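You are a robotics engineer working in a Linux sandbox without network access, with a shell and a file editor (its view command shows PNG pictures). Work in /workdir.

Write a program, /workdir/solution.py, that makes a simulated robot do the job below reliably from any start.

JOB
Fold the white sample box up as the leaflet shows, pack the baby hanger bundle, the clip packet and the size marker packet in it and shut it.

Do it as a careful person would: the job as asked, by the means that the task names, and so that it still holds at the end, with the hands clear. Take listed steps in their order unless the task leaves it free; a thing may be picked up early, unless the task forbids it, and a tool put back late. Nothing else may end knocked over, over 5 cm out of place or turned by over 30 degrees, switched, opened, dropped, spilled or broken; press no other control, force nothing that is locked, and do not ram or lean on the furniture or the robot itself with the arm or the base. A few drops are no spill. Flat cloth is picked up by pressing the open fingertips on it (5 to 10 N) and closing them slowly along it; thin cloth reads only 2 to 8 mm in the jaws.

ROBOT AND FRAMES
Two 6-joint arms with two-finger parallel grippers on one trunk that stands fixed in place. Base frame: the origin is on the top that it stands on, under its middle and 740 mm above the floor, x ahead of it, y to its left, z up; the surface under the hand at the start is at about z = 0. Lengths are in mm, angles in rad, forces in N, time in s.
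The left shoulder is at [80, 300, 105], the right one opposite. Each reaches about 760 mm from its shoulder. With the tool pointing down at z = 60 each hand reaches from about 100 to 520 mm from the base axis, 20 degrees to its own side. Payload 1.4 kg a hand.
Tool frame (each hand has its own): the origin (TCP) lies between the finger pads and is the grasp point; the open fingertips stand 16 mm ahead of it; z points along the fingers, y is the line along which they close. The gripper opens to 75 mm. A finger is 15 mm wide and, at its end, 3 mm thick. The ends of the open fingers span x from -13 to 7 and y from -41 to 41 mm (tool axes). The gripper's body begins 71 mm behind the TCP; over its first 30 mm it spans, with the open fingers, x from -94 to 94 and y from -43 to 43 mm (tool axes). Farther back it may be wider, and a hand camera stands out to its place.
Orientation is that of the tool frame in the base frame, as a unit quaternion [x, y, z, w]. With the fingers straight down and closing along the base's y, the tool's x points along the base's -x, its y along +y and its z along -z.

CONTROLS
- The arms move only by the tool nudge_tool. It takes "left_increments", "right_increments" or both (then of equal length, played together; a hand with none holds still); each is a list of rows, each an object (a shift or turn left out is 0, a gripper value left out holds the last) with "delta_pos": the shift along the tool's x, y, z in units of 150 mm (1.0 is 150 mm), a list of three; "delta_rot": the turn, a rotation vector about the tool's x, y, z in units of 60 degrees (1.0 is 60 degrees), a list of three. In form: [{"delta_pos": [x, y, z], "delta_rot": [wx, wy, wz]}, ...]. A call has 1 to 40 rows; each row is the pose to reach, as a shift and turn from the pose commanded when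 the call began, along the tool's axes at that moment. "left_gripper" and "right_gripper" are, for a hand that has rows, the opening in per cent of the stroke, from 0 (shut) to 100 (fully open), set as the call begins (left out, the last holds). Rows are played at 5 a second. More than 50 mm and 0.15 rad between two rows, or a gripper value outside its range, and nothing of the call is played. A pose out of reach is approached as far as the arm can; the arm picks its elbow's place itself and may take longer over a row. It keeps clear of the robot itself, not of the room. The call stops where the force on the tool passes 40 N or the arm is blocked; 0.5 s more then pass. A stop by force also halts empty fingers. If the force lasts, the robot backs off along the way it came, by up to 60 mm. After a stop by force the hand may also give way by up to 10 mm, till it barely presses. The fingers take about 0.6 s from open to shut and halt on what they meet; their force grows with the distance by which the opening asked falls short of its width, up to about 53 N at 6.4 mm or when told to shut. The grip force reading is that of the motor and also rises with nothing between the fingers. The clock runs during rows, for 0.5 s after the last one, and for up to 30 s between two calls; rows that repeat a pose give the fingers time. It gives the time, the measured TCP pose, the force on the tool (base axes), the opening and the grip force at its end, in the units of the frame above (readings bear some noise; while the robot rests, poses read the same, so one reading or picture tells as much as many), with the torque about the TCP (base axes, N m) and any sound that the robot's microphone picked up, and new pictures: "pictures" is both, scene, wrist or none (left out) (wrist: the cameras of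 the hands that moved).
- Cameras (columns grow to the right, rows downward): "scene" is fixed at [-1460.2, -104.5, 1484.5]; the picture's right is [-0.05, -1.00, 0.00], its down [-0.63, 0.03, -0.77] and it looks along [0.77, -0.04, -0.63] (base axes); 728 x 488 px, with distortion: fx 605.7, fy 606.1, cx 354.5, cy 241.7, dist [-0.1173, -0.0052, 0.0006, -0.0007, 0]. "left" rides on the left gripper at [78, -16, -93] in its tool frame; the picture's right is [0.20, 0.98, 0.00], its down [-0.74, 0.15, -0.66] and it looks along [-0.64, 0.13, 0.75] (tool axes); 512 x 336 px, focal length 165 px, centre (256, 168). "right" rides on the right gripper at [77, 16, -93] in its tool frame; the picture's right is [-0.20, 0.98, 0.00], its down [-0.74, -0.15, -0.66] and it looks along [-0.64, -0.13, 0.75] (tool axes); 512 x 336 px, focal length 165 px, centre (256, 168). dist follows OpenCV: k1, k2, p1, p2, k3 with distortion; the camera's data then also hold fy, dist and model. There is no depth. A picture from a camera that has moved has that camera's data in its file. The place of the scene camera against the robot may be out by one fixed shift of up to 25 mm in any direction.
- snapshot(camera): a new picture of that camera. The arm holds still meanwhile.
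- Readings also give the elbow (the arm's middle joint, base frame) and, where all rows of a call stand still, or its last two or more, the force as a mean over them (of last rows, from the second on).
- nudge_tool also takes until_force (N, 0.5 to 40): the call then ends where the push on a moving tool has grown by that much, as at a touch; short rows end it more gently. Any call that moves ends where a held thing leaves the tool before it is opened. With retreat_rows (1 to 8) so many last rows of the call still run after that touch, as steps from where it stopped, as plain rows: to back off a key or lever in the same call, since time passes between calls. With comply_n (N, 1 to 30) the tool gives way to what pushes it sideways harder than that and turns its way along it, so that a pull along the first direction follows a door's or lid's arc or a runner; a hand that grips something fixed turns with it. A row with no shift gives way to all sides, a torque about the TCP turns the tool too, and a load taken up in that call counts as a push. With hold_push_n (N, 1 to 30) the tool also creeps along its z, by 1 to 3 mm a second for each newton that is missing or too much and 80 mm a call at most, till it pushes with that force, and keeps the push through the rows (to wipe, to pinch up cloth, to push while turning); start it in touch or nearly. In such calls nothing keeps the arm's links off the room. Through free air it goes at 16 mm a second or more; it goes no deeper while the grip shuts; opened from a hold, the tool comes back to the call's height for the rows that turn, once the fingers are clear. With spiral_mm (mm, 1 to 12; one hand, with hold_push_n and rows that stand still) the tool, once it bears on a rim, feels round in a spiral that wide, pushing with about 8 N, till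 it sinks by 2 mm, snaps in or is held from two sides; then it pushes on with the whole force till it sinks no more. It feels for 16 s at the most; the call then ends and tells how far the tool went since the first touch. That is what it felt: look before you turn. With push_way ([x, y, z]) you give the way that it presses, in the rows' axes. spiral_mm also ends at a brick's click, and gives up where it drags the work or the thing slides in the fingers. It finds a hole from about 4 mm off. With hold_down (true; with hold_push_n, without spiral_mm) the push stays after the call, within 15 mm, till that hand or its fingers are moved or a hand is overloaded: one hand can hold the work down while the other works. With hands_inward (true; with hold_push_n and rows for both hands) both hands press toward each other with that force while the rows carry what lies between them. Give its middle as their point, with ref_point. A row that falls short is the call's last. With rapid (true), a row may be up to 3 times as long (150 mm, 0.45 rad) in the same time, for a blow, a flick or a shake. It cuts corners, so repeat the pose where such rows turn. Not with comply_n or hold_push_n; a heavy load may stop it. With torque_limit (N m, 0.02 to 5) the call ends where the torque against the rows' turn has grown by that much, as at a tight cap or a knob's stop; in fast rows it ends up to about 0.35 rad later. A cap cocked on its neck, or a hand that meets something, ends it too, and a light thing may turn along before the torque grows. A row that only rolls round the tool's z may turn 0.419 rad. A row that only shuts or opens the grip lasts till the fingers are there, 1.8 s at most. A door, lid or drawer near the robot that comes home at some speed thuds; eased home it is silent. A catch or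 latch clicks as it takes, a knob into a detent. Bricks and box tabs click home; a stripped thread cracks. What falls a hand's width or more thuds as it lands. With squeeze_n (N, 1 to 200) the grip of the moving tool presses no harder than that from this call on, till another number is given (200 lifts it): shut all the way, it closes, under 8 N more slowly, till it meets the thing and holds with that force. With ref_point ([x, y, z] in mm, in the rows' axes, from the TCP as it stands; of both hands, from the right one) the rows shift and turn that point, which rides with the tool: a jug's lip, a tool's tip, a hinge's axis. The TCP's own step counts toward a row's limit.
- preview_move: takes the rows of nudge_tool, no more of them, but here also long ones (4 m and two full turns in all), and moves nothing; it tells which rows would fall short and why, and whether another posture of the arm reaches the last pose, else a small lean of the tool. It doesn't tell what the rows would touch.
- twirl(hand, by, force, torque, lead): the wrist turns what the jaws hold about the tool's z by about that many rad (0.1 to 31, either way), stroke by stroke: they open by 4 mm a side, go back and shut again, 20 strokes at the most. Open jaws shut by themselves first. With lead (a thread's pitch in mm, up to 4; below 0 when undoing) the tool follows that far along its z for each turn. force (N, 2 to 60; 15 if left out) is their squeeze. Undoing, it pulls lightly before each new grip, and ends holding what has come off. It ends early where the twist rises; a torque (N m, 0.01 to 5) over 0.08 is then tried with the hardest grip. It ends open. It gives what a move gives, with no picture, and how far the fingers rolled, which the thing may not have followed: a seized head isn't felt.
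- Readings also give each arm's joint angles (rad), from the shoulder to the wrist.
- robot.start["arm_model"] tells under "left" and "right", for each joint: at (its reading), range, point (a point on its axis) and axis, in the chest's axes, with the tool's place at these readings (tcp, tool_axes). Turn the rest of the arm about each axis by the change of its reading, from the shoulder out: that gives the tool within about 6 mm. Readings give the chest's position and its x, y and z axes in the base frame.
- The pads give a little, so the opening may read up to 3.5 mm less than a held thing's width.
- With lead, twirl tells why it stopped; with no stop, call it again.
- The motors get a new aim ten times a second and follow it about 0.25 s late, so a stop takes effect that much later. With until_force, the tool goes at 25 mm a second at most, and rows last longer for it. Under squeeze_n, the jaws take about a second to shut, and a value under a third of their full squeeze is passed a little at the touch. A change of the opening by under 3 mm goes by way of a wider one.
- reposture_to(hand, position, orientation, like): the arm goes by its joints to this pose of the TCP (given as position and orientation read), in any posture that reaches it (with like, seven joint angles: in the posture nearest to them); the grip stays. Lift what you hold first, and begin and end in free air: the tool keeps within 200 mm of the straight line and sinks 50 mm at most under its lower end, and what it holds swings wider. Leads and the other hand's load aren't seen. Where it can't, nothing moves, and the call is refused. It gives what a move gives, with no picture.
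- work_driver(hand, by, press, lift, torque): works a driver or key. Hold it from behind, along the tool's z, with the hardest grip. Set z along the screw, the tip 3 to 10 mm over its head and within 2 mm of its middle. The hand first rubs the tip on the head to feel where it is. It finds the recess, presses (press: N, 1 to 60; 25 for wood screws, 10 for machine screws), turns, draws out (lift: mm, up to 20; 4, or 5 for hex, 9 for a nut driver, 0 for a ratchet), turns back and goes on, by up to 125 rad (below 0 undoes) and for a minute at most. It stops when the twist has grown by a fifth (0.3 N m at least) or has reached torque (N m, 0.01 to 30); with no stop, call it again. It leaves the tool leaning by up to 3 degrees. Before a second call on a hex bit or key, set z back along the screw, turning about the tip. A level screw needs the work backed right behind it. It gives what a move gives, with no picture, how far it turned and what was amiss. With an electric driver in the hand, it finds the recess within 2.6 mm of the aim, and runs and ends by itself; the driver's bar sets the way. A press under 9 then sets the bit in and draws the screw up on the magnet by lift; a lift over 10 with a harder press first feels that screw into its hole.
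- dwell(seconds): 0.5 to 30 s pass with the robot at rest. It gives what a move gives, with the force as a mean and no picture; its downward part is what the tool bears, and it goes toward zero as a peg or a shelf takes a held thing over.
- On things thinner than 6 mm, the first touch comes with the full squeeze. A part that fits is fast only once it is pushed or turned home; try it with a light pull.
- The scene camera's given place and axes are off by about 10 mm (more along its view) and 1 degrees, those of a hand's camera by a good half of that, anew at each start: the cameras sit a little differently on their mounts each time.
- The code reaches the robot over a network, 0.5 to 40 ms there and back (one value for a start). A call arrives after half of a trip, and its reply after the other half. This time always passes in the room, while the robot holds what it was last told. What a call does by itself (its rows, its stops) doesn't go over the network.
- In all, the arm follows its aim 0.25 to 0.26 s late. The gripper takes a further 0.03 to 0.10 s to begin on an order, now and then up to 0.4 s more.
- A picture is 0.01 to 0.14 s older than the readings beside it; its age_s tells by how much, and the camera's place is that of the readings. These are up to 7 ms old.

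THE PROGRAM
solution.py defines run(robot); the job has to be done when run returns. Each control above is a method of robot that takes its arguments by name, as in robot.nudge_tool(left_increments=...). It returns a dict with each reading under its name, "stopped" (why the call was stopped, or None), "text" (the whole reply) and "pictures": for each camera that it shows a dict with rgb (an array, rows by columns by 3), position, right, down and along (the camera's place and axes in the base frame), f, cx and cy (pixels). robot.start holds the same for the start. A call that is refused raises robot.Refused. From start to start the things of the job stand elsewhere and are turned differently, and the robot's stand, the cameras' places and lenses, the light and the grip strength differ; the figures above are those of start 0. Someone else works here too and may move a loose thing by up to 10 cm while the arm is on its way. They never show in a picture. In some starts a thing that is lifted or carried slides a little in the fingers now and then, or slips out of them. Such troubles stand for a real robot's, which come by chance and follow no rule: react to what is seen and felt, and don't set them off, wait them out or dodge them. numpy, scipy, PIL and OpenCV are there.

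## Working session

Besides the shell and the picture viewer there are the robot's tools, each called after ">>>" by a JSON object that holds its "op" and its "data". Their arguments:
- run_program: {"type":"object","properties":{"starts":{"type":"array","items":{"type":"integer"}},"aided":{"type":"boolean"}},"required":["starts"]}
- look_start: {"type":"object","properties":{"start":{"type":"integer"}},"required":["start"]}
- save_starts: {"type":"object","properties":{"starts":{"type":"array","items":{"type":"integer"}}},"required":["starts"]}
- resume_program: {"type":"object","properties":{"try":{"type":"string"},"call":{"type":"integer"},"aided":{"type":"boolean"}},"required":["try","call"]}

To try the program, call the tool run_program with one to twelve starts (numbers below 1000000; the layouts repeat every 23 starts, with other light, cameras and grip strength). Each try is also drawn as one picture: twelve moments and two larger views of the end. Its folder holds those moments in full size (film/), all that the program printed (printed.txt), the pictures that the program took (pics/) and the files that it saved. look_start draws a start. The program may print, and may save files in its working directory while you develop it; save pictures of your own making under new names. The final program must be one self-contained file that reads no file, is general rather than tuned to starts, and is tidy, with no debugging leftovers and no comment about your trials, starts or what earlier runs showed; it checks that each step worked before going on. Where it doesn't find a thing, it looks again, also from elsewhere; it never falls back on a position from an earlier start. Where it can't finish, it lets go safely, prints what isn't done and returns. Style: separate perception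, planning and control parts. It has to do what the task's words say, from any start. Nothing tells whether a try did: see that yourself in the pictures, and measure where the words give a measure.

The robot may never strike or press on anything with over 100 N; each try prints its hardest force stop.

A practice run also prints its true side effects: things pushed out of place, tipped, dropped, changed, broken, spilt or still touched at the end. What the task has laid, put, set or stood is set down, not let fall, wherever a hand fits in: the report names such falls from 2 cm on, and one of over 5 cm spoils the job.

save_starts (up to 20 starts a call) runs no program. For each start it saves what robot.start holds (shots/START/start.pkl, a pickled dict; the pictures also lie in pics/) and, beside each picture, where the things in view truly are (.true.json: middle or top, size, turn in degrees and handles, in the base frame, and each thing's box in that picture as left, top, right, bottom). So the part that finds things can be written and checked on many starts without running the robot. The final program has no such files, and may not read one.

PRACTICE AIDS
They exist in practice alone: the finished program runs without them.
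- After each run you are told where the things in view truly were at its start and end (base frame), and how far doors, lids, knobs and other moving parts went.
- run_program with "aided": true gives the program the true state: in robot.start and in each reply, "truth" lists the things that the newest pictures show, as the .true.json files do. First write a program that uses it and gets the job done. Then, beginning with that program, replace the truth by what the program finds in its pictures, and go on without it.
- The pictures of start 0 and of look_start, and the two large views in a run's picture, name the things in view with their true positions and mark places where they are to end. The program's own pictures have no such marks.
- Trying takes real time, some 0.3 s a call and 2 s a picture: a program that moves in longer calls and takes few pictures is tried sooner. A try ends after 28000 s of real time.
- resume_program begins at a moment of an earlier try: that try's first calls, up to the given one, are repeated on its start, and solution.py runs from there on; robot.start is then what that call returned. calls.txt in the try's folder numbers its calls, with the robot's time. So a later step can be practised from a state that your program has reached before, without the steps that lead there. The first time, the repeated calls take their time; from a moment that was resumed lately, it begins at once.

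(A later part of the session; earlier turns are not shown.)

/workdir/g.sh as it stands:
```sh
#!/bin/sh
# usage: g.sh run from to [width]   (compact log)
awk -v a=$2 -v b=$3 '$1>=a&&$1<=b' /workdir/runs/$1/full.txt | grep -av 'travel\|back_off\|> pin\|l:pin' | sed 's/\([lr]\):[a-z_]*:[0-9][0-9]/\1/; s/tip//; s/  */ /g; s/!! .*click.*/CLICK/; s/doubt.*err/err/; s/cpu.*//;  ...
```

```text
truly, parts that move: white sample box left back ear turns from 90 (shut) to 0 (open) degrees: 0 at the start, -27.8 to 151.4 on the way, 87.9 at the end; white sample box left side turns from 90 (shut) to 0 (open) degrees: 0 at the start, 0 to 148 on the way, 89.5 at the end; white sample box back wall turns from 90 (shut) to 0 (open) degrees: -0 at the start, -3.3 to 74.8 on the way, 20.4 at the end; white sample box left lid wing turns from 90 (shut) to 0 (open) degrees: 0 at the start, 0 to 152.5 on the way, 86.4 at the end; white sample box left front ear turns from 90 (shut) to 0 (open) degrees: -0 at the start, -27.8 to 148.1 on the way, 89.6 at the end; white sample box lid turns from 90 (shut) to 0 (open) degrees: 0 at the start, -5.5 to 13 on the way, -2.3 at the end; white sample box front wall turns from 90 (shut) to 0 (open) degrees: -0 at the start, -0.2 to 90.5 on the way, 89.7 at the end; white sample box wall top turns from 90 (shut) to 0 (open) degrees: -0 at the start, -0.7 to 80.5 on the way, 77.4 at the end
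919   !! right hand out of reach, approached as far as the arm can: row 2 (row 2: the arm would meet the other arm; short by 3.0 m
920 trying again, as a move fell short
933 FAIL step 12 Failure('5 tries did not do it') [('shut', 3059), ('until', 2881)]
933 sim 1695 real 2117 cpu 232 mem 276

start 116: the program ran to its end; ended at 1737 s after 1002 calls; force stops 1, the hardest at 40 N; side effects: none; picture: runs/074_start116/film.png
truly, at the start (base frame, mm): white sample box middle [266.0, -372.0, 2.0], turned 43.0 degrees; baby hanger bundle middle [127.0, 149.0, 8.0], turned -178.0 degrees; white sample box inside top [265.0, -371.0, 3.0], turned 43.0 degrees; clip packet middle [342.0, 316.0, 9.0], turned 121.0 degrees; size marker packet middle [582.0, -619.0, 9.0], turned -58.0 degrees; white sample box right side middle [369.0, -276.0, 2.0], turned to 0.0 degrees (shut 90.0, open 0.0); white sample box right front ear middle [449.0, -363.0, 2.0], turned to -0.0 degrees (shut 90.0, open 0.0); white sample box right back ear middle [289.0, -190.0, 2.0], turned to 0.0 degrees (shut 90.0, open 0.0); leaflet middle [522.0, -116.0, 133.0], turned -37.0 degrees; white sample box front wall middle [348.0, -461.0, 2.0], turned to -0.0 degrees (shut 90.0, open 0.0); white sample box wall top middle [370.0, -484.0, 2.0], turned to -0.0 degrees (shut 90.0, open 0.0); white sample box inner wall middle [392.0, -508.0, 2.0], turned to -0.0 degrees (shut 90.0, open 0.0); white sample box back wall middle [184.0, -284.0, 2.0], turned to -0.0 degrees (shut 90.0, open 0.0); white sample box right lid wing middle [198.0, -108.0, 2.0], turned to 0.0 degrees (shut 90.0, open 0.0); white sample box left side middle [163.0, -468.0, 2.0], turned to 0.0 degrees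 (shut 90.0, open 0.0); white sample box left front ear middle [243.0, -554.0, 2.0], turned to -0.0 degrees (shut 90.0, open 0.0)
truly, at the end (base frame, mm): white sample box middle [277.0, -291.0, 2.0], turned 21.0 degrees; white sample box inside top [276.0, -289.0, 3.0], turned 21.0 degrees; clip packet middle [341.0, -296.0, 12.0], turned 111.0 degrees; size marker packet middle [234.0, -334.0, 12.0], turned -69.0 degrees; white sample box left side middle [172.0, -331.0, 31.0], turned to 89.6 degrees (shut 90.0, open 0.0); white sample box wall top middle [308.0, -374.0, 60.0], turned to 79.9 degrees (shut 90.0, open 0.0); white sample box front wall middle [310.0, -377.0, 31.0], turned to 89.6 degrees (shut 90.0, open 0.0); white sample box lid flap middle [305.0, -366.0, 31.0], turned to 86.6 degrees (shut 90.0, open 0.0); white sample box lid middle [274.0, -284.0, 58.0], turned to 93.3 degrees (shut 90.0, open 0.0); white sample box back wall middle [244.0, -204.0, 31.0], turned to 87.9 degrees (shut 90.0, open 0.0); white sample box right side middle [381.0, -251.0, 31.0], turned to 89.7 degrees (shut 90.0, open 0.0)
truly, parts that move: white sample box right side turns from 90 (shut) to 0 (open) degrees: 0 at the start, 0 to 149.5 on the way, 89.7 at the end; white sample box right front ear turns from 90 (shut) to 0 (open) degrees: -0 at the start, -33.7 to 148 on the way, 89.6 at the end; white sample box right back ear turns from 90 (shut) to 0 (open) degrees: 0 at the start, -34.1 to 150.6 on the way, 89.5 at the end; white sample box front wall turns from 90 (shut) to 0 (open) degrees: -0 at the start, -0.7 to 90.7 on the way, 89.6 at the end; white sample box wall top turns from 90 (shut) to 0 (open) degrees: -0 at the start, -1.3 to 82.6 on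 the way, 79.9 at the end; white sample box inner wall turns from 90 (shut) to 0 (open) degrees: -0 at the start, -0 to 127.4 on the way, 99.3 at the end; white sample box back wall turns from 90 (shut) to 0 (open) degrees: -0 at the start, -4.2 to 90.5 on the way, 87.9 at the end; white sample box right lid wing turns from 90 (shut) to 0 (open) degrees: 0 at the start, 0 to 155.5 on the way, 88.3 at the end
866 trying again, as the clip packet is not in the hand
1002 END {'rs': 90, 'rfe': 90, 'rbe': 90, 'fw': 90, 'wt': 80, 'iw': 99, 'bw': 88, 'rlw': 88, 'ls': 90, 'lfe': 90, 'l': 93, 't': 87
1002 sim 1737 real 2083 cpu 152 mem 264

start 118: the program ran to its end; ended at 1774 s after 1011 calls; force stops 0; side effects: none; picture: runs/074_start118/film.png
truly, at the start (base frame, mm): white sample box middle [386.0, -392.0, 2.0], turned 46.0 degrees; baby hanger bundle middle [298.0, 95.0, 8.0], turned 16.0 degrees; white sample box inside top [384.0, -390.0, 3.0], turned 46.0 degrees; clip packet middle [422.0, 191.0, 9.0], turned -69.0 degrees; size marker packet middle [543.0, -647.0, 9.0], turned 106.0 degrees; white sample box right back ear middle [399.0, -209.0, 2.0], turned to 0.0 degrees (shut 90.0, open 0.0); white sample box right side middle [484.0, -291.0, 2.0], turned to 0.0 degrees (shut 90.0, open 0.0); white sample box back wall middle [299.0, -307.0, 2.0], turned to -0.0 degrees (shut 90.0, open 0.0); white sample box right front ear middle [568.0, -373.0, 2.0], turned to -0.0 degrees (shut 90.0, open 0.0); leaflet middle [553.0, -124.0, 133.0], turned -46.0 degrees; white sample box right lid wing middle [304.0, -131.0, 2.0], turned to 0.0 degrees (shut 90.0, open 0.0); white sample box lid middle [216.0, -227.0, 2.0], turned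 to 0.0 degrees (shut 90.0, open 0.0); white sample box front wall middle [472.0, -476.0, 2.0], turned to -0.0 degrees (shut 90.0, open 0.0); white sample box wall top middle [496.0, -498.0, 2.0], turned to -0.0 degrees (shut 90.0, open 0.0); white sample box left back ear middle [203.0, -410.0, 2.0], turned to 0.0 degrees (shut 90.0, open 0.0); white sample box left side middle [288.0, -493.0, 2.0], turned to 0.0 degrees (shut 90.0, open 0.0)
truly, at the end (base frame, mm): white sample box middle [306.0, -338.0, 2.0], turned 19.0 degrees; white sample box inside top [306.0, -336.0, 3.0], turned 19.0 degrees; clip packet middle [367.0, -343.0, 12.0], turned 108.0 degrees; size marker packet middle [260.0, -375.0, 12.0], turned 109.0 degrees; white sample box left side middle [200.0, -374.0, 31.0], turned to 89.3 degrees (shut 90.0, open 0.0); white sample box wall top middle [335.0, -421.0, 60.0], turned to 81.0 degrees (shut 90.0, open 0.0); white sample box lid flap middle [332.0, -414.0, 37.0], turned to 88.2 degrees (shut 90.0, open 0.0); white sample box front wall middle [336.0, -425.0, 31.0], turned to 89.6 degrees (shut 90.0, open 0.0); white sample box inner wall middle [333.0, -418.0, 32.0], turned to 98.2 degrees (shut 90.0, open 0.0); white sample box lid middle [304.0, -331.0, 61.0], turned to 91.6 degrees (shut 90.0, open 0.0); white sample box back wall middle [276.0, -250.0, 31.0], turned to 87.8 degrees (shut 90.0, open 0.0); white sample box right side middle [412.0, -302.0, 31.0], turned to 89.3 degrees (shut 90.0, open 0.0)
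truly, parts that move: white sample box right back ear turns from 90 (shut) to 0 (open) degrees: 0 at the start, -30.8 to 150.7 on the way, 89.5 at the end; white sample box right side turns from 90 (shut) to 0 (open) degrees: 0 at the start, 0 to 148.7 on the way, 89.3 at the end; white sample box back wall turns from 90 (shut) to 0 (open) degrees: -0 at the start, -3 to 90.5 on the way, 87.8 at the end; white sample box right front ear turns from 90 (shut) to 0 (open) degrees: -0 at the start, -30.4 to 151.7 on the way, 89.6 at the end; white sample box right lid wing turns from 90 (shut) to 0 (open) degrees: 0 at the start, 0 to 154.4 on the way, 88.2 at the end; white sample box lid turns from 90 (shut) to 0 (open) degrees: 0 at the start, -1 to 91.6 on the way, 91.6 at the end; white sample box front wall turns from 90 (shut) to 0 (open) degrees: -0 at the start, -0.6 to 90.5 on the way, 89.6 at the end; white sample box wall top turns from 90 (shut) to 0 (open) degrees: -0 at the start, -2.7 to 83.5 on the way, 81 at the end
1011 END {'rbe': 90, 'rs': 89, 'bw': 88, 'rfe': 90, 'rlw': 88, 'l': 92, 'fw': 90, 'wt': 81, 'lbe': 90, 'ls': 89, 't': 88, 'llw': 9
1011 sim 1774 real 2109 cpu 142 mem 266

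start 120: the program ran to its end; ended at 1727 s after 980 calls; force stops 0; side effects: none; picture: runs/074_start120/film.png
truly, at the start (base frame, mm): white sample box middle [318.0, -479.0, 2.0], turned 41.0 degrees; baby hanger bundle middle [278.0, 202.0, 8.0], turned -120.0 degrees; white sample box inside top [317.0, -477.0, 3.0], turned 41.0 degrees; clip packet middle [464.0, 122.0, 9.0], turned -154.0 degrees; size marker packet middle [620.0, -501.0, 9.0], turned -106.0 degrees; white sample box left side middle [211.0, -570.0, 2.0], turned to 0.0 degrees (shut 90.0, open 0.0); white sample box left front ear middle [288.0, -660.0, 2.0], turned to -0.0 degrees (shut 90.0, open 0.0); white sample box left back ear middle [134.0, -481.0, 2.0], turned to 0.0 degrees (shut 90.0, open 0.0); white sample box front wall middle [396.0, -570.0, 2.0], turned to -0.0 degrees (shut 90.0, open 0.0); white sample box wall top middle [417.0, -595.0, 2.0], turned to -0.0 degrees (shut 90.0, open 0.0); white sample box inner wall middle [438.0, -619.0, 2.0], turned to -0.0 degrees (shut 90.0, open 0.0); white sample box back wall middle [239.0, -387.0, 2.0], turned to -0.0 degrees (shut 90.0, open 0.0); white sample box left lid wing middle [63.0, -381.0, 2.0], turned to 0.0 degrees (shut 90.0, open 0.0); white sample box lid middle [164.0, -299.0, 2.0], turned to 0.0 degrees (shut 90.0, open 0.0); white sample box right side middle [424.0, -387.0, 2.0], turned to 0.0 degrees (shut 90.0, open 0.0); white sample box right front ear middle [501.0, -477.0, 2.0], turned to -0.0 degrees (shut 90.0, open 0.0)
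truly, at the end (base frame, mm): clip packet middle [345.0, -307.0, 12.0], turned 109.0 degrees; size marker packet middle [242.0, -348.0, 12.0], turned 111.0 degrees; white sample box left side middle [180.0, -347.0, 31.0], turned to 89.5 degrees (shut 90.0, open 0.0); white sample box wall top middle [316.0, -391.0, 60.0], turned to 82.4 degrees (shut 90.0, open 0.0); white sample box front wall middle [317.0, -394.0, 31.0], turned to 89.6 degrees (shut 90.0, open 0.0); white sample box inner wall middle [314.0, -387.0, 32.0], turned to 96.8 degrees (shut 90.0, open 0.0); white sample box lid flap middle [313.0, -384.0, 28.0], turned to 87.1 degrees (shut 90.0, open 0.0); white sample box lid middle [283.0, -302.0, 56.0], turned to 93.0 degrees (shut 90.0, open 0.0); white sample box back wall middle [253.0, -222.0, 31.0], turned to 89.1 degrees (shut 90.0, open 0.0); white sample box right side middle [389.0, -269.0, 31.0], turned to 89.6 degrees (shut 90.0, open 0.0)
truly, parts that move: white sample box left side turns from 90 (shut) to 0 (open) degrees: 0 at the start, 0 to 147.3 on the way, 89.5 at the end; white sample box left front ear turns from 90 (shut) to 0 (open) degrees: -0 at the start, -27 to 151.5 on the way, 89.6 at the end; white sample box left back ear turns from 90 (shut) to 0 (open) degrees: 0 at the start, -27.3 to 151.7 on the way, 89.6 at the end; white sample box front wall turns from 90 (shut) to 0 (open) degrees: -0 at the start, -0.3 to 90.5 on the way, 89.6 at the end; white sample box wall top turns from 90 (shut) to 0 (open) degrees: -0 at the start, -0.9 to 86.6 on the way, 82.4 at the end; white sample box inner wall turns from 90 (shut) to 0 (open) degrees: -0 at the start, -0 to 127.3 on the way, 96.8 at the end; white sample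 box back wall turns from 90 (shut) to 0 (open) degrees: -0 at the start, -3 to 90.4 on the way, 89.1 at the end; white sample box left lid wing turns from 90 (shut) to 0 (open) degrees: 0 at the start, 0 to 161.8 on the way, 91.8 at the end
458   !! right hand out of reach, approached as far as the arm can: row 5 (row 5: joint 4 at its end (1 is at the shoulder); short
459   !! right hand out of reach, approached as far as the arm can: row 1 (row 1: joint 4 at its end (1 is at the shoulder); short
980 END {'ls': 90, 'lfe': 90, 'lbe': 90, 'fw': 90, 'wt': 82, 'iw': 97, 'bw': 89, 'llw': 92, 'l': 93, 'rs': 90, 'rfe': 90, 't': 87,
980 sim 1727 real 2022 cpu 143 mem 273

start 100: the program ran to its end; ended at 1934 s after 1136 calls; force stops 0; side effects: none; picture: runs/074_start100/film.png
truly, at the start (base frame, mm): white sample box middle [287.0, -386.0, 2.0], turned 28.0 degrees; baby hanger bundle middle [228.0, 221.0, 8.0], turned -35.0 degrees; white sample box inside top [287.0, -385.0, 3.0], turned 28.0 degrees; clip packet middle [458.0, 125.0, 9.0], turned -157.0 degrees; size marker packet middle [655.0, -605.0, 9.0], turned 91.0 degrees; white sample box right side middle [412.0, -321.0, 2.0], turned to 0.0 degrees (shut 90.0, open 0.0); white sample box right back ear middle [358.0, -217.0, 2.0], turned to 0.0 degrees (shut 90.0, open 0.0); white sample box right front ear middle [466.0, -425.0, 2.0], turned to -0.0 degrees (shut 90.0, open 0.0); leaflet middle [574.0, -195.0, 133.0], turned -44.0 degrees; white sample box back wall middle [231.0, -279.0, 2.0], turned to -0.0 degrees (shut 90.0, open 0.0); white sample box front wall middle [343.0, -493.0, 2.0], turned to -0.0 degrees (shut 90.0, open 0.0); white sample box right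 lid wing middle [291.0, -113.0, 2.0], turned to 0.0 degrees (shut 90.0, open 0.0); white sample box wall top middle [358.0, -522.0, 2.0], turned to -0.0 degrees (shut 90.0, open 0.0); white sample box lid middle [178.0, -177.0, 2.0], turned to 0.0 degrees (shut 90.0, open 0.0); white sample box inner wall middle [373.0, -550.0, 2.0], turned to -0.0 degrees (shut 90.0, open 0.0); white sample box left side middle [163.0, -451.0, 2.0], turned to 0.0 degrees (shut 90.0, open 0.0)
truly, at the end (base frame, mm): white sample box middle [301.0, -336.0, 2.0], turned 19.0 degrees; white sample box inside top [301.0, -334.0, 3.0], turned 19.0 degrees; clip packet middle [362.0, -342.0, 12.0], turned -73.0 degrees; size marker packet middle [257.0, -378.0, 12.0], turned 110.0 degrees; white sample box left side middle [196.0, -372.0, 31.0], turned to 89.6 degrees (shut 90.0, open 0.0); white sample box wall top middle [330.0, -420.0, 60.0], turned to 83.1 degrees (shut 90.0, open 0.0); white sample box front wall middle [331.0, -423.0, 31.0], turned to 89.6 degrees (shut 90.0, open 0.0); white sample box inner wall middle [328.0, -416.0, 32.0], turned to 96.1 degrees (shut 90.0, open 0.0); white sample box lid flap middle [327.0, -412.0, 30.0], turned to 86.3 degrees (shut 90.0, open 0.0); white sample box lid middle [299.0, -329.0, 57.0], turned to 93.6 degrees (shut 90.0, open 0.0); white sample box back wall middle [272.0, -248.0, 31.0], turned to 87.9 degrees (shut 90.0, open 0.0); white sample box right side middle [407.0, -300.0, 31.0], turned to 89.6 degrees (shut 90.0, open 0.0)
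truly, parts that move: white sample box right side turns from 90 (shut) to 0 (open) degrees: 0 at the start, 0 to 149 on the way, 89.6 at the end; white sample box right back ear turns from 90 (shut) to 0 (open) degrees: 0 at the start, -32.1 to 151.2 on the way, 89.5 at the end; white sample box right front ear turns from 90 (shut) to 0 (open) degrees: -0 at the start, -31.7 to 151.8 on the way, 89.6 at the end; white sample box back wall turns from 90 (shut) to 0 (open) degrees: -0 at the start, -2.3 to 90.5 on the way, 87.9 at the end; white sample box front wall turns from 90 (shut) to 0 (open) degrees: -0 at the start, -0.2 to 90.5 on the way, 89.6 at the end; white sample box right lid wing turns from 90 (shut) to 0 (open) degrees: 0 at the start, 0 to 158.2 on the way, 89.2 at the end; white sample box wall top turns from 90 (shut) to 0 (open) degrees: -0 at the start, -0.6 to 86.1 on the way, 83.1 at the end; white sample box lid turns from 90 (shut) to 0 (open) degrees: 0 at the start, -0.9 to 93.6 on the way, 93.6 at the end
1136 END {'rs': 90, 'rbe': 90, 'rfe': 90, 'bw': 88, 'fw': 90, 'rlw': 89, 'wt': 83, 'l': 94, 'iw': 96, 'ls': 90, 't': 86, 'llw': 91
1136 sim 1934 real 2200 cpu 150 mem 263

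start 103: the program ran to its end; ended at 1635 s after 943 calls; force stops 0; side effects: none; picture: runs/074_start103/film.png
truly, at the start (base frame, mm): white sample box middle [311.0, -372.0, 2.0], turned 40.0 degrees; baby hanger bundle middle [199.0, 121.0, 8.0], turned -9.0 degrees; white sample box inside top [310.0, -371.0, 3.0], turned 40.0 degrees; clip packet middle [379.0, 257.0, 9.0], turned 74.0 degrees; size marker packet middle [607.0, -616.0, 9.0], turned 117.0 degrees; white sample box right side middle [419.0, -282.0, 2.0], turned to 0.0 degrees (shut 90.0, open 0.0); white sample box right back ear middle [344.0, -192.0, 2.0], turned to 0.0 degrees (shut 90.0, open 0.0); white sample box right front ear middle [494.0, -373.0, 2.0], turned to -0.0 degrees (shut 90.0, open 0.0); white sample box back wall middle [234.0, -279.0, 2.0], turned to -0.0 degrees (shut 90.0, open 0.0); white sample box front wall middle [388.0, -465.0, 2.0], turned to -0.0 degrees (shut 90.0, open 0.0); white sample box wall top middle [409.0, -490.0, 2.0], turned to -0.0 degrees (shut 90.0, open 0.0); white sample box inner wall middle [429.0, -515.0, 2.0], turned to -0.0 degrees (shut 90.0, open 0.0); leaflet middle [587.0, -103.0, 133.0], turned -48.0 degrees; white sample box right lid wing middle [258.0, -105.0, 2.0], turned to 0.0 degrees (shut 90.0, open 0.0); white sample box left side middle [203.0, -462.0, 2.0], turned to 0.0 degrees (shut 90.0, open 0.0); white sample box lid middle [160.0, -190.0, 2.0], turned to 0.0 degrees (shut 90.0, open 0.0)
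truly, at the end (base frame, mm): white sample box inside top [295.0, -326.0, 3.0], turned 13.0 degrees; clip packet middle [356.0, -346.0, 12.0], turned 101.0 degrees; size marker packet middle [244.0, -365.0, 12.0], turned 102.0 degrees; white sample box left lid wing middle [190.0, -349.0, 42.0], turned to 88.4 degrees (shut 90.0, open 0.0); white sample box left side middle [186.0, -352.0, 31.0], turned to 89.1 degrees (shut 90.0, open 0.0); white sample box wall top middle [315.0, -414.0, 60.0], turned to 77.6 degrees (shut 90.0, open 0.0); white sample box lid flap middle [313.0, -406.0, 46.0], turned to 90.2 degrees (shut 90.0, open 0.0); white sample box front wall middle [316.0, -417.0, 31.0], turned to 89.6 degrees (shut 90.0, open 0.0); white sample box lid middle [294.0, -320.0, 65.0], turned to 88.9 degrees (shut 90.0, open 0.0); white sample box back wall middle [275.0, -237.0, 31.0], turned to 87.6 degrees (shut 90.0, open 0.0)
truly, parts that move: white sample box right side turns from 90 (shut) to 0 (open) degrees: 0 at the start, 0 to 148.9 on the way, 89.1 at the end; white sample box right back ear turns from 90 (shut) to 0 (open) degrees: 0 at the start, -31.5 to 151 on the way, 89.4 at the end; white sample box right front ear turns from 90 (shut) to 0 (open) degrees: -0 at the start, -31.1 to 150.9 on the way, 89.6 at the end; white sample box back wall turns from 90 (shut) to 0 (open) degrees: -0 at the start, -6.5 to 90.5 on the way, 87.6 at the end; white sample box front wall turns from 90 (shut) to 0 (open) degrees: -0 at the start, -0.2 to 90.8 on the way, 89.6 at the end; white sample box wall top turns from 90 (shut) to 0 (open) degrees: -0 at the start, -1.1 to 83.7 on the way, 77.6 at the end; white sample box inner wall turns from 90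 (shut) to 0 (open) degrees: -0 at the start, -0 to 125.7 on the way, 101.6 at the end; white sample box right lid wing turns from 90 (shut) to 0 (open) degrees: 0 at the start, 0 to 153.1 on the way, 88.1 at the end
943 END {'rs': 89, 'rbe': 89, 'rfe': 90, 'bw': 88, 'fw': 90, 'wt': 78, 'iw': 102, 'rlw': 88, 'ls': 89, 'l': 89, 't': 90, 'llw': 88
943 sim 1635 real 1866 cpu 130 mem 266

start 106: the program ran to its end; ended at 1785 s after 1022 calls; force stops 0; side effects: none; picture: runs/074_start106/film.png
truly, at the start (base frame, mm): white sample box middle [302.0, -446.0, 2.0], turned 25.0 degrees; baby hanger bundle middle [217.0, 154.0, 8.0], turned -60.0 degrees; white sample box inside top [301.0, -445.0, 3.0], turned 25.0 degrees; clip packet middle [154.0, -1.0, 9.0], turned -155.0 degrees; size marker packet middle [575.0, -579.0, 9.0], turned 110.0 degrees; white sample box left front ear middle [225.0, -612.0, 2.0], turned to -0.0 degrees (shut 90.0, open 0.0); white sample box left side middle [175.0, -506.0, 2.0], turned to 0.0 degrees (shut 90.0, open 0.0); white sample box front wall middle [353.0, -556.0, 2.0], turned to -0.0 degrees (shut 90.0, open 0.0); white sample box wall top middle [367.0, -585.0, 2.0], turned to -0.0 degrees (shut 90.0, open 0.0); white sample box inner wall middle [380.0, -614.0, 2.0], turned to -0.0 degrees (shut 90.0, open 0.0); white sample box left back ear middle [125.0, -399.0, 2.0], turned to 0.0 degrees (shut 90.0, open 0.0); white sample box back wall middle [251.0, -337.0, 2.0], turned to -0.0 degrees (shut 90.0, open 0.0); white sample box right front ear middle [479.0, -493.0, 2.0], turned to -0.0 degrees (shut 90.0, open 0.0); white sample box right side middle [430.0, -387.0, 2.0], turned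 to 0.0 degrees (shut 90.0, open 0.0); white sample box left lid wing middle [83.0, -284.0, 2.0], turned to 0.0 degrees (shut 90.0, open 0.0); white sample box lid middle [202.0, -232.0, 2.0], turned to 0.0 degrees (shut 90.0, open 0.0)
truly, at the end (base frame, mm): baby hanger bundle middle [296.0, -309.0, 11.0], turned 20.0 degrees; white sample box inside top [302.0, -328.0, 3.0], turned 20.0 degrees; clip packet middle [365.0, -338.0, 12.0], turned 110.0 degrees; size marker packet middle [258.0, -369.0, 12.0], turned 110.0 degrees; white sample box left side middle [197.0, -367.0, 31.0], turned to 89.5 degrees (shut 90.0, open 0.0); white sample box left lid wing middle [200.0, -362.0, 37.0], turned to 88.3 degrees (shut 90.0, open 0.0); white sample box wall top middle [332.0, -413.0, 60.0], turned to 84.8 degrees (shut 90.0, open 0.0); white sample box front wall middle [333.0, -416.0, 31.0], turned to 89.5 degrees (shut 90.0, open 0.0); white sample box lid flap middle [329.0, -405.0, 35.0], turned to 87.6 degrees (shut 90.0, open 0.0); white sample box lid middle [300.0, -323.0, 60.0], turned to 92.2 degrees (shut 90.0, open 0.0); white sample box back wall middle [271.0, -242.0, 31.0], turned to 87.8 degrees (shut 90.0, open 0.0); white sample box right side middle [408.0, -292.0, 31.0], turned to 89.6 degrees (shut 90.0, open 0.0)
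truly, parts that move: white sample box left front ear turns from 90 (shut) to 0 (open) degrees: -0 at the start, -27.8 to 147.8 on the way, 89.6 at the end; white sample box left side turns from 90 (shut) to 0 (open) degrees: 0 at the start, 0 to 147.6 on the way, 89.5 at the end; white sample box front wall turns from 90 (shut) to 0 (open) degrees: -0 at the start, -0.2 to 90.6 on the way, 89.5 at the end; white sample box wall top turns from 90 (shut) to 0 (open) degrees: -0 at the start, -0.9 to 88 on the way, 84.8 at the end; white sample box inner wall turns from 90 (shut) to 0 (open) degrees: -0 at the start, -0 to 126 on the way, 94.5 at the end; white sample box left back ear turns from 90 (shut) to 0 (open) degrees: 0 at the start, -27.8 to 150.5 on the way, 89.5 at the end; white sample box back wall turns from 90 (shut) to 0 (open) degrees: -0 at the start, -4.7 to 90.4 on the way, 87.8 at the end; white sample box right front ear turns from 90 (shut) to 0 (open) degrees: -0 at the start, -30 to 146.9 on the way, 89.6 at the end
1022 END {'lfe': 90, 'ls': 90, 'fw': 90, 'wt': 85, 'iw': 94, 'lbe': 90, 'bw': 88, 'rfe': 90, 'rs': 90, 'llw': 88, 'l': 92, 'rbe': 
1022 sim 1785 real 2187 cpu 158 mem 268

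start 108: the program ran to its end; ended at 1782 s after 1030 calls; force stops 1, the hardest at 40 N; side effects: none; picture: runs/074_start108/film.png
truly, at the start (base frame, mm): white sample box middle [275.0, -412.0, 2.0], turned 55.0 degrees; baby hanger bundle middle [250.0, 105.0, 8.0], turned 54.0 degrees; white sample box inside top [273.0, -411.0, 3.0], turned 55.0 degrees; clip packet middle [461.0, 185.0, 9.0], turned -64.0 degrees; size marker packet middle [547.0, -655.0, 9.0], turned 32.0 degrees; white sample box left side middle [195.0, -527.0, 2.0], turned to 0.0 degrees (shut 90.0, open 0.0); white sample box left front ear middle [292.0, -594.0, 2.0], turned to -0.0 degrees (shut 90.0, open 0.0); white sample box left back ear middle [98.0, -461.0, 2.0], turned to 0.0 degrees (shut 90.0, open 0.0); white sample box front wall middle [374.0, -480.0, 2.0], turned to -0.0 degrees (shut 90.0, open 0.0); white sample box wall top middle [401.0, -499.0, 2.0], turned to -0.0 degrees (shut 90.0, open 0.0); white sample box inner wall middle [427.0, -517.0, 2.0], turned to -0.0 degrees (shut 90.0, open 0.0); white sample box back wall middle [175.0, -343.0, 2.0], turned to -0.0 degrees (shut 90.0, open 0.0); white sample box left lid wing middle [4.0, -382.0, 2.0], turned to 0.0 degrees (shut 90.0, open 0.0); white sample box lid middle [80.0, -277.0, 2.0], turned to -0.0 degrees (shut 90.0, open 0.0); white sample box right side middle [355.0, -296.0, 2.0], turned to 0.0 degrees (shut 90.0, open 0.0); white sample box right front ear middle [451.0, -363.0, 2.0], turned to -0.0 degrees (shut 90.0, open 0.0)
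truly, at the end (base frame, mm): white sample box inside top [329.0, -314.0, 3.0], turned 27.0 degrees; clip packet middle [393.0, -319.0, 12.0], turned -63.0 degrees; size marker packet middle [290.0, -361.0, 12.0], turned -62.0 degrees; white sample box left side middle [231.0, -367.0, 31.0], turned to 89.6 degrees (shut 90.0, open 0.0); white sample box left lid wing middle [233.0, -361.0, 35.0], turned to 89.7 degrees (shut 90.0, open 0.0); white sample box wall top middle [371.0, -394.0, 60.0], turned to 83.8 degrees (shut 90.0, open 0.0); white sample box front wall middle [372.0, -397.0, 31.0], turned to 89.5 degrees (shut 90.0, open 0.0); white sample box inner wall middle [369.0, -391.0, 32.0], turned to 95.5 degrees (shut 90.0, open 0.0); white sample box lid flap middle [367.0, -387.0, 31.0], turned to 86.6 degrees (shut 90.0, open 0.0); white sample box lid middle [327.0, -309.0, 58.0], turned to 93.3 degrees (shut 90.0, open 0.0); white sample box back wall middle [288.0, -233.0, 31.0], turned to 87.9 degrees (shut 90.0, open 0.0); white sample box right side middle [429.0, -264.0, 31.0], turned to 89.6 degrees (shut 90.0, open 0.0)
truly, parts that move: white sample box left side turns from 90 (shut) to 0 (open) degrees: 0 at the start, 0 to 147.6 on the way, 89.6 at the end; white sample box left front ear turns from 90 (shut) to 0 (open) degrees: -0 at the start, -27.8 to 151.4 on the way, 89.6 at the end; white sample box left back ear turns from 90 (shut) to 0 (open) degrees: 0 at the start, -27.8 to 151.1 on the way, 89.5 at the end; white sample box front wall turns from 90 (shut) to 0 (open) degrees: -0 at the start, -0.3 to 90.6 on the way, 89.5 at the end; white sample box wall top turns from 90 (shut) to 0 (open) degrees: -0 at the start, -0.8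 to 86.5 on the way, 83.8 at the end; white sample box inner wall turns from 90 (shut) to 0 (open) degrees: -0 at the start, -0.3 to 125.7 on the way, 95.5 at the end; white sample box back wall turns from 90 (shut) to 0 (open) degrees: -0 at the start, -3.5 to 90.4 on the way, 87.9 at the end; white sample box left lid wing turns from 90 (shut) to 0 (open) degrees: 0 at the start, 0 to 160.6 on the way, 89.7 at the end
549   !! right hand out of reach, approached as far as the arm can: row 1 (row 1: the arm would meet the other arm; short by 8.0 m
550   !! right hand out of reach, approached as far as the arm can: row 1 (row 1: the arm would meet the other arm; short by 12.0 
1030 END {'ls': 90, 'lfe': 90, 'lbe': 90, 'fw': 90, 'wt': 84, 'iw': 96, 'bw': 88, 'llw': 90, 'l': 93, 'rs': 90, 'rfe': 90, 'rbe': 
1030 sim 1782 real 2116 cpu 152 mem 266

start 110: the program ran to its end; ended at 1664 s after 951 calls; force stops 1, the hardest at 40 N; side effects: none; picture: runs/074_start110/film.png
truly, at the start (base frame, mm): white sample box middle [322.0, -309.0, 2.0], turned 74.0 degrees; baby hanger bundle middle [209.0, 102.0, 8.0], turned 174.0 degrees; white sample box inside top [321.0, -309.0, 3.0], turned 74.0 degrees; clip packet middle [396.0, 238.0, 9.0], turned -93.0 degrees; size marker packet middle [615.0, -361.0, 9.0], turned 149.0 degrees; white sample box front wall middle [439.0, -342.0, 2.0], turned to -0.0 degrees (shut 90.0, open 0.0); white sample box wall top middle [470.0, -350.0, 2.0], turned to -0.0 degrees (shut 90.0, open 0.0); white sample box right front ear middle [473.0, -206.0, 2.0], turned to -0.0 degrees (shut 90.0, open 0.0); white sample box inner wall middle [501.0, -359.0, 2.0], turned to -0.0 degrees (shut 90.0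, open 0.0); white sample box right side middle [360.0, -174.0, 2.0], turned to 0.0 degrees (shut 90.0, open 0.0); white sample box left front ear middle [398.0, -476.0, 2.0], turned to -0.0 degrees (shut 90.0, open 0.0); white sample box left side middle [285.0, -445.0, 2.0], turned to 0.0 degrees (shut 90.0, open 0.0); white sample box back wall middle [206.0, -277.0, 2.0], turned to -0.0 degrees (shut 90.0, open 0.0); white sample box right back ear middle [247.0, -143.0, 2.0], turned to 0.0 degrees (shut 90.0, open 0.0); leaflet middle [585.0, -99.0, 133.0], turned -41.0 degrees; white sample box left back ear middle [171.0, -413.0, 2.0], turned to 0.0 degrees (shut 90.0, open 0.0)
truly, at the end (base frame, mm): white sample box middle [295.0, -328.0, 2.0], turned 20.0 degrees; white sample box inside top [294.0, -326.0, 3.0], turned 20.0 degrees; clip packet middle [358.0, -333.0, 12.0], turned -71.0 degrees; size marker packet middle [253.0, -376.0, 12.0], turned 109.0 degrees; white sample box left lid wing middle [193.0, -363.0, 46.0], turned to 88.8 degrees (shut 90.0, open 0.0); white sample box left side middle [190.0, -366.0, 31.0], turned to 89.1 degrees (shut 90.0, open 0.0); white sample box wall top middle [325.0, -411.0, 60.0], turned to 79.0 degrees (shut 90.0, open 0.0); white sample box lid flap middle [322.0, -402.0, 53.0], turned to 91.6 degrees (shut 90.0, open 0.0); white sample box front wall middle [326.0, -414.0, 31.0], turned to 89.6 degrees (shut 90.0, open 0.0); white sample box lid middle [292.0, -320.0, 69.0], turned to 86.5 degrees (shut 90.0, open 0.0); white sample box right lid wing middle [395.0, -288.0, 46.0], turned to 88.1 degrees (shut 90.0, open 0.0); white sample box right side middle [400.0, -289.0, 31.0], turned to 89.1 degrees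 (shut 90.0, open 0.0); white sample box right back ear middle [341.0, -216.0, 31.0], turned to 89.4 degrees (shut 90.0, open 0.0)
truly, parts that move: white sample box front wall turns from 90 (shut) to 0 (open) degrees: -0 at the start, -0.2 to 90.6 on the way, 89.6 at the end; white sample box wall top turns from 90 (shut) to 0 (open) degrees: -0 at the start, -0.6 to 80.3 on the way, 79 at the end; white sample box right front ear turns from 90 (shut) to 0 (open) degrees: -0 at the start, -27.8 to 141.5 on the way, 89.6 at the end; white sample box inner wall turns from 90 (shut) to 0 (open) degrees: -0 at the start, -0 to 125.9 on the way, 100.2 at the end; white sample box right side turns from 90 (shut) to 0 (open) degrees: 0 at the start, 0 to 148 on the way, 89.1 at the end; white sample box left front ear turns from 90 (shut) to 0 (open) degrees: -0 at the start, -27.8 to 151.8 on the way, 89.6 at the end; white sample box left side turns from 90 (shut) to 0 (open) degrees: 0 at the start, 0 to 147.8 on the way, 89.1 at the end; white sample box back wall turns from 90 (shut) to 0 (open) degrees: -0 at the start, -3.7 to 90.5 on the way, 87.4 at the end
951 END {'fw': 90, 'wt': 79, 'rfe': 90, 'iw': 100, 'rs': 89, 'lfe': 90, 'ls': 89, 'bw': 87, 'rbe': 89, 'lbe': 89, 'rlw': 88, 'l': 
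951 sim 1664 real 1969 cpu 134 mem 265

start 111: the program ran to its end; ended at 1769 s after 1007 calls; force stops 0; side effects: none; picture: runs/074_start111/film.png
truly, at the start (base frame, mm): white sample box middle [344.0, -405.0, 2.0], turned 54.0 degrees; baby hanger bundle middle [90.0, 155.0, 8.0], turned -141.0 degrees; white sample box inside top [343.0, -404.0, 3.0], turned 54.0 degrees; clip packet middle [375.0, 264.0, 9.0], turned -84.0 degrees; size marker packet middle [560.0, -616.0, 9.0], turned -87.0 degrees; white sample box right side middle [428.0, -292.0, 2.0], turned to 0.0 degrees (shut 90.0, open 0.0); white sample box right back ear middle [333.0, -222.0, 2.0], turned to 0.0 degrees (shut 90.0, open 0.0); white sample box right front ear middle [522.0, -361.0, 2.0], turned to -0.0 degrees (shut 90.0, open 0.0); white sample box back wall middle [247.0, -334.0, 2.0], turned to -0.0 degrees (shut 90.0, open 0.0); white sample box front wall middle [442.0, -477.0, 2.0], turned to -0.0 degrees (shut 90.0, open 0.0); white sample box wall top middle [468.0, -496.0, 2.0], turned to -0.0 degrees (shut 90.0, open 0.0); white sample box right lid wing middle [228.0, -159.0, 2.0], turned to 0.0 degrees (shut 90.0, open 0.0); leaflet middle [514.0, -50.0, 133.0], turned -43.0 degrees; white sample box inner wall middle [493.0, -515.0, 2.0], turned to -0.0 degrees (shut 90.0, open 0.0); white sample box lid middle [154.0, -265.0, 2.0], turned to 0.0 degrees (shut 90.0, open 0.0); white sample box left side middle [261.0, -519.0, 2.0], turned to 0.0 degrees (shut 90.0, open 0.0)
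truly, at the end (base frame, mm): white sample box inside top [297.0, -330.0, 3.0], turned 20.0 degrees; clip packet middle [361.0, -340.0, 12.0], turned -73.0 degrees; size marker packet middle [254.0, -376.0, 12.0], turned -72.0 degrees; white sample box left side middle [193.0, -369.0, 31.0], turned to 89.5 degrees (shut 90.0, open 0.0); white sample box left lid wing middle [196.0, -365.0, 37.0], turned to 91.0 degrees (shut 90.0, open 0.0); white sample box wall top middle [328.0, -415.0, 60.0], turned to 84.0 degrees (shut 90.0, open 0.0); white sample box front wall middle [329.0, -418.0, 31.0], turned to 89.5 degrees (shut 90.0, open 0.0); white sample box lid flap middle [325.0, -407.0, 36.0], turned to 88.0 degrees (shut 90.0, open 0.0); white sample box inner wall middle [326.0, -411.0, 32.0], turned to 95.2 degrees (shut 90.0, open 0.0); white sample box lid middle [295.0, -325.0, 60.0], turned to 91.8 degrees (shut 90.0, open 0.0); white sample box back wall middle [266.0, -244.0, 31.0], turned to 87.8 degrees (shut 90.0, open 0.0); white sample box right side middle [403.0, -294.0, 31.0], turned to 89.6 degrees (shut 90.0, open 0.0); leaflet middle [514.0, -50.0, 133.0], turned -43.0 degrees
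truly, parts that move: white sample box right side turns from 90 (shut) to 0 (open) degrees: 0 at the start, 0 to 149 on the way, 89.6 at the end; white sample box right back ear turns from 90 (shut) to 0 (open) degrees: 0 at the start, -31.9 to 148.7 on the way, 89.5 at the end; white sample box right front ear turns from 90 (shut) to 0 (open) degrees: -0 at the start, -31.5 to 149.6 on the way, 89.6 at the end; white sample box back wall turns from 90 (shut) to 0 (open) degrees: -0 at the start, -6.1 to 90.4 on the way, 87.8 at the end; white sample box front wall turns from 90 (shut) to 0 (open) degrees: -0 at the start, -0.3 to 90.5 on the way, 89.5 at the end; white sample box wall top turns from 90 (shut) to 0 (open) degrees: -0 at the start, -0.6 to 86.3 on the way, 84 at the end; white sample box right lid wing turns from 90 (shut) to 0 (open) degrees: 0 at the start, 0 to 156 on the way, 88.9 at the end; white sample box inner wall turns from 90 (shut) to 0 (open) degrees: -0 at the start, -0 to 127.2 on the way, 95.2 at the end
1007 END {'rs': 90, 'rbe': 90, 'rfe': 90, 'bw': 88, 'fw': 90, 'wt': 84, 'rlw': 89, 'iw': 95, 'l': 92, 'ls': 90, 't': 88, 'llw': 91
1007 sim 1769 real 2099 cpu 149 mem 270
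```

```bash
cd /workdir; ./g.sh 074_start122 1 2000 160 | awk '/== 9/{f=1} f' | grep -av "back_off\|read \[" | head -120
```

```text
714 == 9 fold the tuck t1261
714 > slide (665 -56 37)
714 > rest left
718 r31 [-113 31 24] e[0 3 -12]2d F[-3 -8 1] g35.9 
719 r75 [-111 31 23] e[0 2 -12]1d F[-3 -8 0] g1.9 (714 -44 66)
720 r40 [-110 33 28] e[-4 3 -7]1d F[0 -6 1] g1.9 (666 -62 37) t1
721 r42 [-110 33 28] e[-3 3 -8]1d F[0 -4 -1] g28.0 (666 -62 37)
722 r43 [-109 28 82] e[-2 -2 -5]0d F[0 -1 -2] g28.0 
724 > stroke tuck
724 choice 0.8 S(0, 0, 0)
728 r59 [3 359 25] e[0 2 1]1d F[4 -2 1] g62.6 
729 r57 [4 353 2] e[2 2 4]0d F[0 0 6] g62.5 
730 r56 [3 350 10] e[1 2 0]0d F[1 1 -2] g62.7 
731 r57 [3 350 2] e[1 2 4]1d F[0 2 7] g62.7 
732 r43 [4 354 1] e[2 3 0]1d F[-1 -3 16] g62.5 
733 r43 [4 354 1] e[2 3 0]1d F[-2 -2 16] g62.5 
734 r66 [4 347 1] e[1 4 -1]1d F[-3 2 17] g51.0 (663 -62 37)
735 r70 [4 343 12] e[2 3 -2]1d F[-1 4 18] g46.5 t=29
737 r81 [3 344 14] e[1 3 0]1d F[-2 2 2] g40.4 (664 -62 37) t=11
738 r84 [5 358 30] e[2 3 4]2d F[0 -2 -2] g75.0 (667 -63 37)
739 r86 [3 362 27] e[0 4 1]2d F[3 -1 1] g75.0 
740 r59 [4 360 27] e[1 2 0]0d F[3 -2 1] g70.0 
741 r57 [3 357 2] e[0 2 4]0d F[-2 -1 8] g69.9 
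742 r43 [3 359 1] e[0 3 0]1d F[-1 -3 15] g69.9 
743 r66 [3 347 1] e[0 3 -1]1d F[-3 2 16] g47.2 (665 -62 37)
744 r70 [3 342 11] e[0 1 -2]1d F[-3 5 18] g46.2 t=39
745 r74 [3 336 16] e[1 -1 -4]2d F[-2 5 19] g45.4 t=59
746 r74 [3 332 18] e[1 -1 -5]2d F[-2 6 19] g44.5 t=72
748 r81 [2 333 26] e[0 0 3]1d F[-3 3 12] g36.7 t=76
749 r84 [7 340 39] e[5 1 -4]1d F[1 -1 -3] g74.9 (666 -62 37) t=40
750 r86 [3 360 72] e[1 3 0]2d F[2 -1 2] g74.9 
755 > stroke tuck
755 choice 1.5 S(28, -15, 0)
759 r59 [30 357 57] e[1 0 0]1d F[3 -2 2] g57.6 
760 r57 [28 350 7] e[-1 2 7]0d F[0 2 12] g57.4 
761 r65 [23 353 1] e[-5 4 1]1d F[-1 3 27] g57.5 
762 r66 [25 340 4] e[-3 5 1]2d F[-1 0 19] g32.3 t=51
763 r74 [27 326 6] e[-1 -11 -2]3d F[0 1 18] g12.5 t=93
764 r74 [29 319 3] e[0 -7 -4]4d F[0 7 23] g5.5 (665 -63 37) t=120
766 r80 [30 323 8] e[-1 3 5]1d F[0 -1 9] g2.9 (665 -64 37) t=88
767 r81 [30 323 8] e[-1 3 5]1d F[0 -2 11] g2.9 
768 r84 [25 361 9] e[0 -1 1]1d F[3 -2 0] g75.1 (670 -65 36) t=67
769 r86 [34 362 76] e[3 0 4]1d F[1 2 -2] g75.1 (670 -65 37)
774 == 10 fold the back wall up t1350
774 > slide (535 -35 44)
774 > rest left
778 r31 [-112 30 34] e[1 2 -1]0d F[0 0 2] g35.8 
779 r75 [-113 28 33] e[2 0 -2]0d F[0 2 4] g2.0 (671 -65 36)
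780 r40 [-111 29 34] e[2 -1 -1]1d F[0 -6 4] g2.0 (540 -34 43)
781 r42 [-112 30 33] e[2 0 -2]1d F[-1 -4 1] g28.1 
782 r43 [-111 27 86] e[3 -3 -2]0d F[0 0 -2] g28.1 
784 > raise_lid
784 > rest left
784 choice 6.3 ((-55, -20), 15, -60)
784 > get_under_lid 
784 choice 0.1 ('left side', S(0, 0, 1))
788 r31 [-110 0 36] e[2 0 0]0d F[0 -1 1] g36.2 
789 r75 [-113 0 36] e[2 -1 0]0d F[-1 0 3] g2.3 (541 -32 43)
791 r66 [-113 -8 57] e[0 -5 -1]2d F[0 7 -1] g2.3 (549 -34 43) t13 bw=-2
792 l67 [44 301 28] e[-1 0 0]1d F[1 4 1] g0.0 (548 -35 43) t13
793 r68 [-111 -2 41] e[-1 -3 -1]1d F[0 -7 1] g2.3 (545 -38 42) t3 bw=5 l=4 ls=90
794 r69 [-112 2 41] e[-3 -3 -1]1d F[1 -6 0] g28.1 (549 -38 42) t3 bw=4
795 r70 [-112 6 96] e[-2 -1 -1]1d F[-2 -1 -2] g28.1 
797 r81 [-54 -8 23] e[-1 3 0]1d F[-1 -1 2] g0.0 
798 r82 [-53 -12 5] e[0 -1 7]1d F[-2 1 9] g0.0 (550 -38 42) bw=7 l=6
799 r83 [-57 -11 2] e[-4 0 -1]1d F[-2 2 13] g0.0 
799 > swing_lid 84.0
800 l49 [42 305 24] e[0 1 -4]1d F[0 4 0] g0.0 
801 l49 [42 297 57] e[0 1 -9]1d F[0 0 -5] g0.0 bw=12 l=10
802 l49 [42 278 97] e[0 -2 -4]1d F[-1 1 -5] g0.0 bw=20 l=13
803 l49 [42 254 137] e[-1 -4 4]2d F[1 6 -1] g0.0 bw=32
804 l49 [41 229 158] e[-3 -1 -2]1d F[2 7 -2] g0.0 bw=41
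805 l49 [41 197 181] e[-3 -1 0]1d F[2 8 -2] g0.0 bw=52 lbe=87
806 l49 [41 161 197] e[-4 -2 1]1d F[2 9 -3] g0.0 bw=63
807 l49 [40 123 204] e[-5 -1 0]1d F[2 11 -4] g0.0 bw=74 l=11 lbe=89
808 l49 [40 124 204] e[-5 -1 0]1d F[2 10 -3] g0.0 
810 l87 [41 301 50] e[-1 2 -4]1d F[0 0 2] g0.0 bw=30 l=-0 rs=89
811 l88 [39 376 54] e[-2 -1 1]1d F[-1 -3 -2] g0.0 rbe=87
812 r89 [-52 -13 6] e[1 -2 3]1d F[-1 1 0] g0.0 
813 r90 [-51 -14 86] e[1 -3 2]1d F[-1 0 -2] g0.0 
818 == 11 pack the things t1428
818 > rest left
819 > transfer right baby hanger bundle 
819 choice 4.9 (Grip(x=0, y=41.5, yaw=0, width=6, dislike=0), S(0, -12, 0), 0)
819 trying again, as no free path for the right arm
819 > rest left
819 > transfer right baby hanger bundle 
819 choice 6.4 (Grip(x=0, y=41.5, yaw=0, width=6, dislike=0), S(0, -12, 0), 0)
819 trying again, as no free path for the right arm
819 > rest left
819 > transfer right baby hanger bundle 
819 choice 7.9 (Grip(x=0, y=41.5, yaw=0, width=6, dislike=0), S(0, -12, 0), 0)
819 trying again, as no free path for the right arm
819 > rest left
819 > transfer right baby hanger bundle 
819 choice 9.4 (Grip(x=0, y=41.5, yaw=0, width=6, dislike=0), S(0, -12, 0), 0)
819 trying again, as no free path for the right arm
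819 > rest left
819 > transfer right baby hanger bundle 
819 choice 10.9 (Grip(x=0, y=41.5, yaw=0, width=6, dislike=0), S(0, -12, 0), 0)
819 trying again, as no free path for the right arm
819 > rest left
819 > transfer right baby hanger bundle 
819 choice 12.4 (Grip(x=0, y=41.5, yaw=0, width=6, dislike=0), S(0, -12, 0), 0)
819 trying again, as no free path for the right arm
819 > rest left
819 > transfer right baby hanger bundle 
819 choice 13.9 (Grip(x=0, y=41.5, yaw=0, width=6, dislike=0), S(0, -12, 0), 0)
819 trying again, as no free path for the right arm
819 > rest left
819 > transfer right baby hanger bundle 
819 choice 15.4 (Grip(x=0, y=41.5, yaw=0, width=6, dislike=0), S(0, -12, 0), 0)
819 trying again, as no free path for the right arm
819 FAIL step 11 Failure('8 tries did not do it')
819 == 12 shut the lid t1435
819 > rest left
819 > slide (428 -54 27)
819 > rest left
823 r31 [-114 3 36] e[-1 1 0]1d F[-1 0 2] g36.0 
824 r75 [-113 2 35] e[-2 0 0]1d F[0 1 3] g1.9 (550 -39 42)
```

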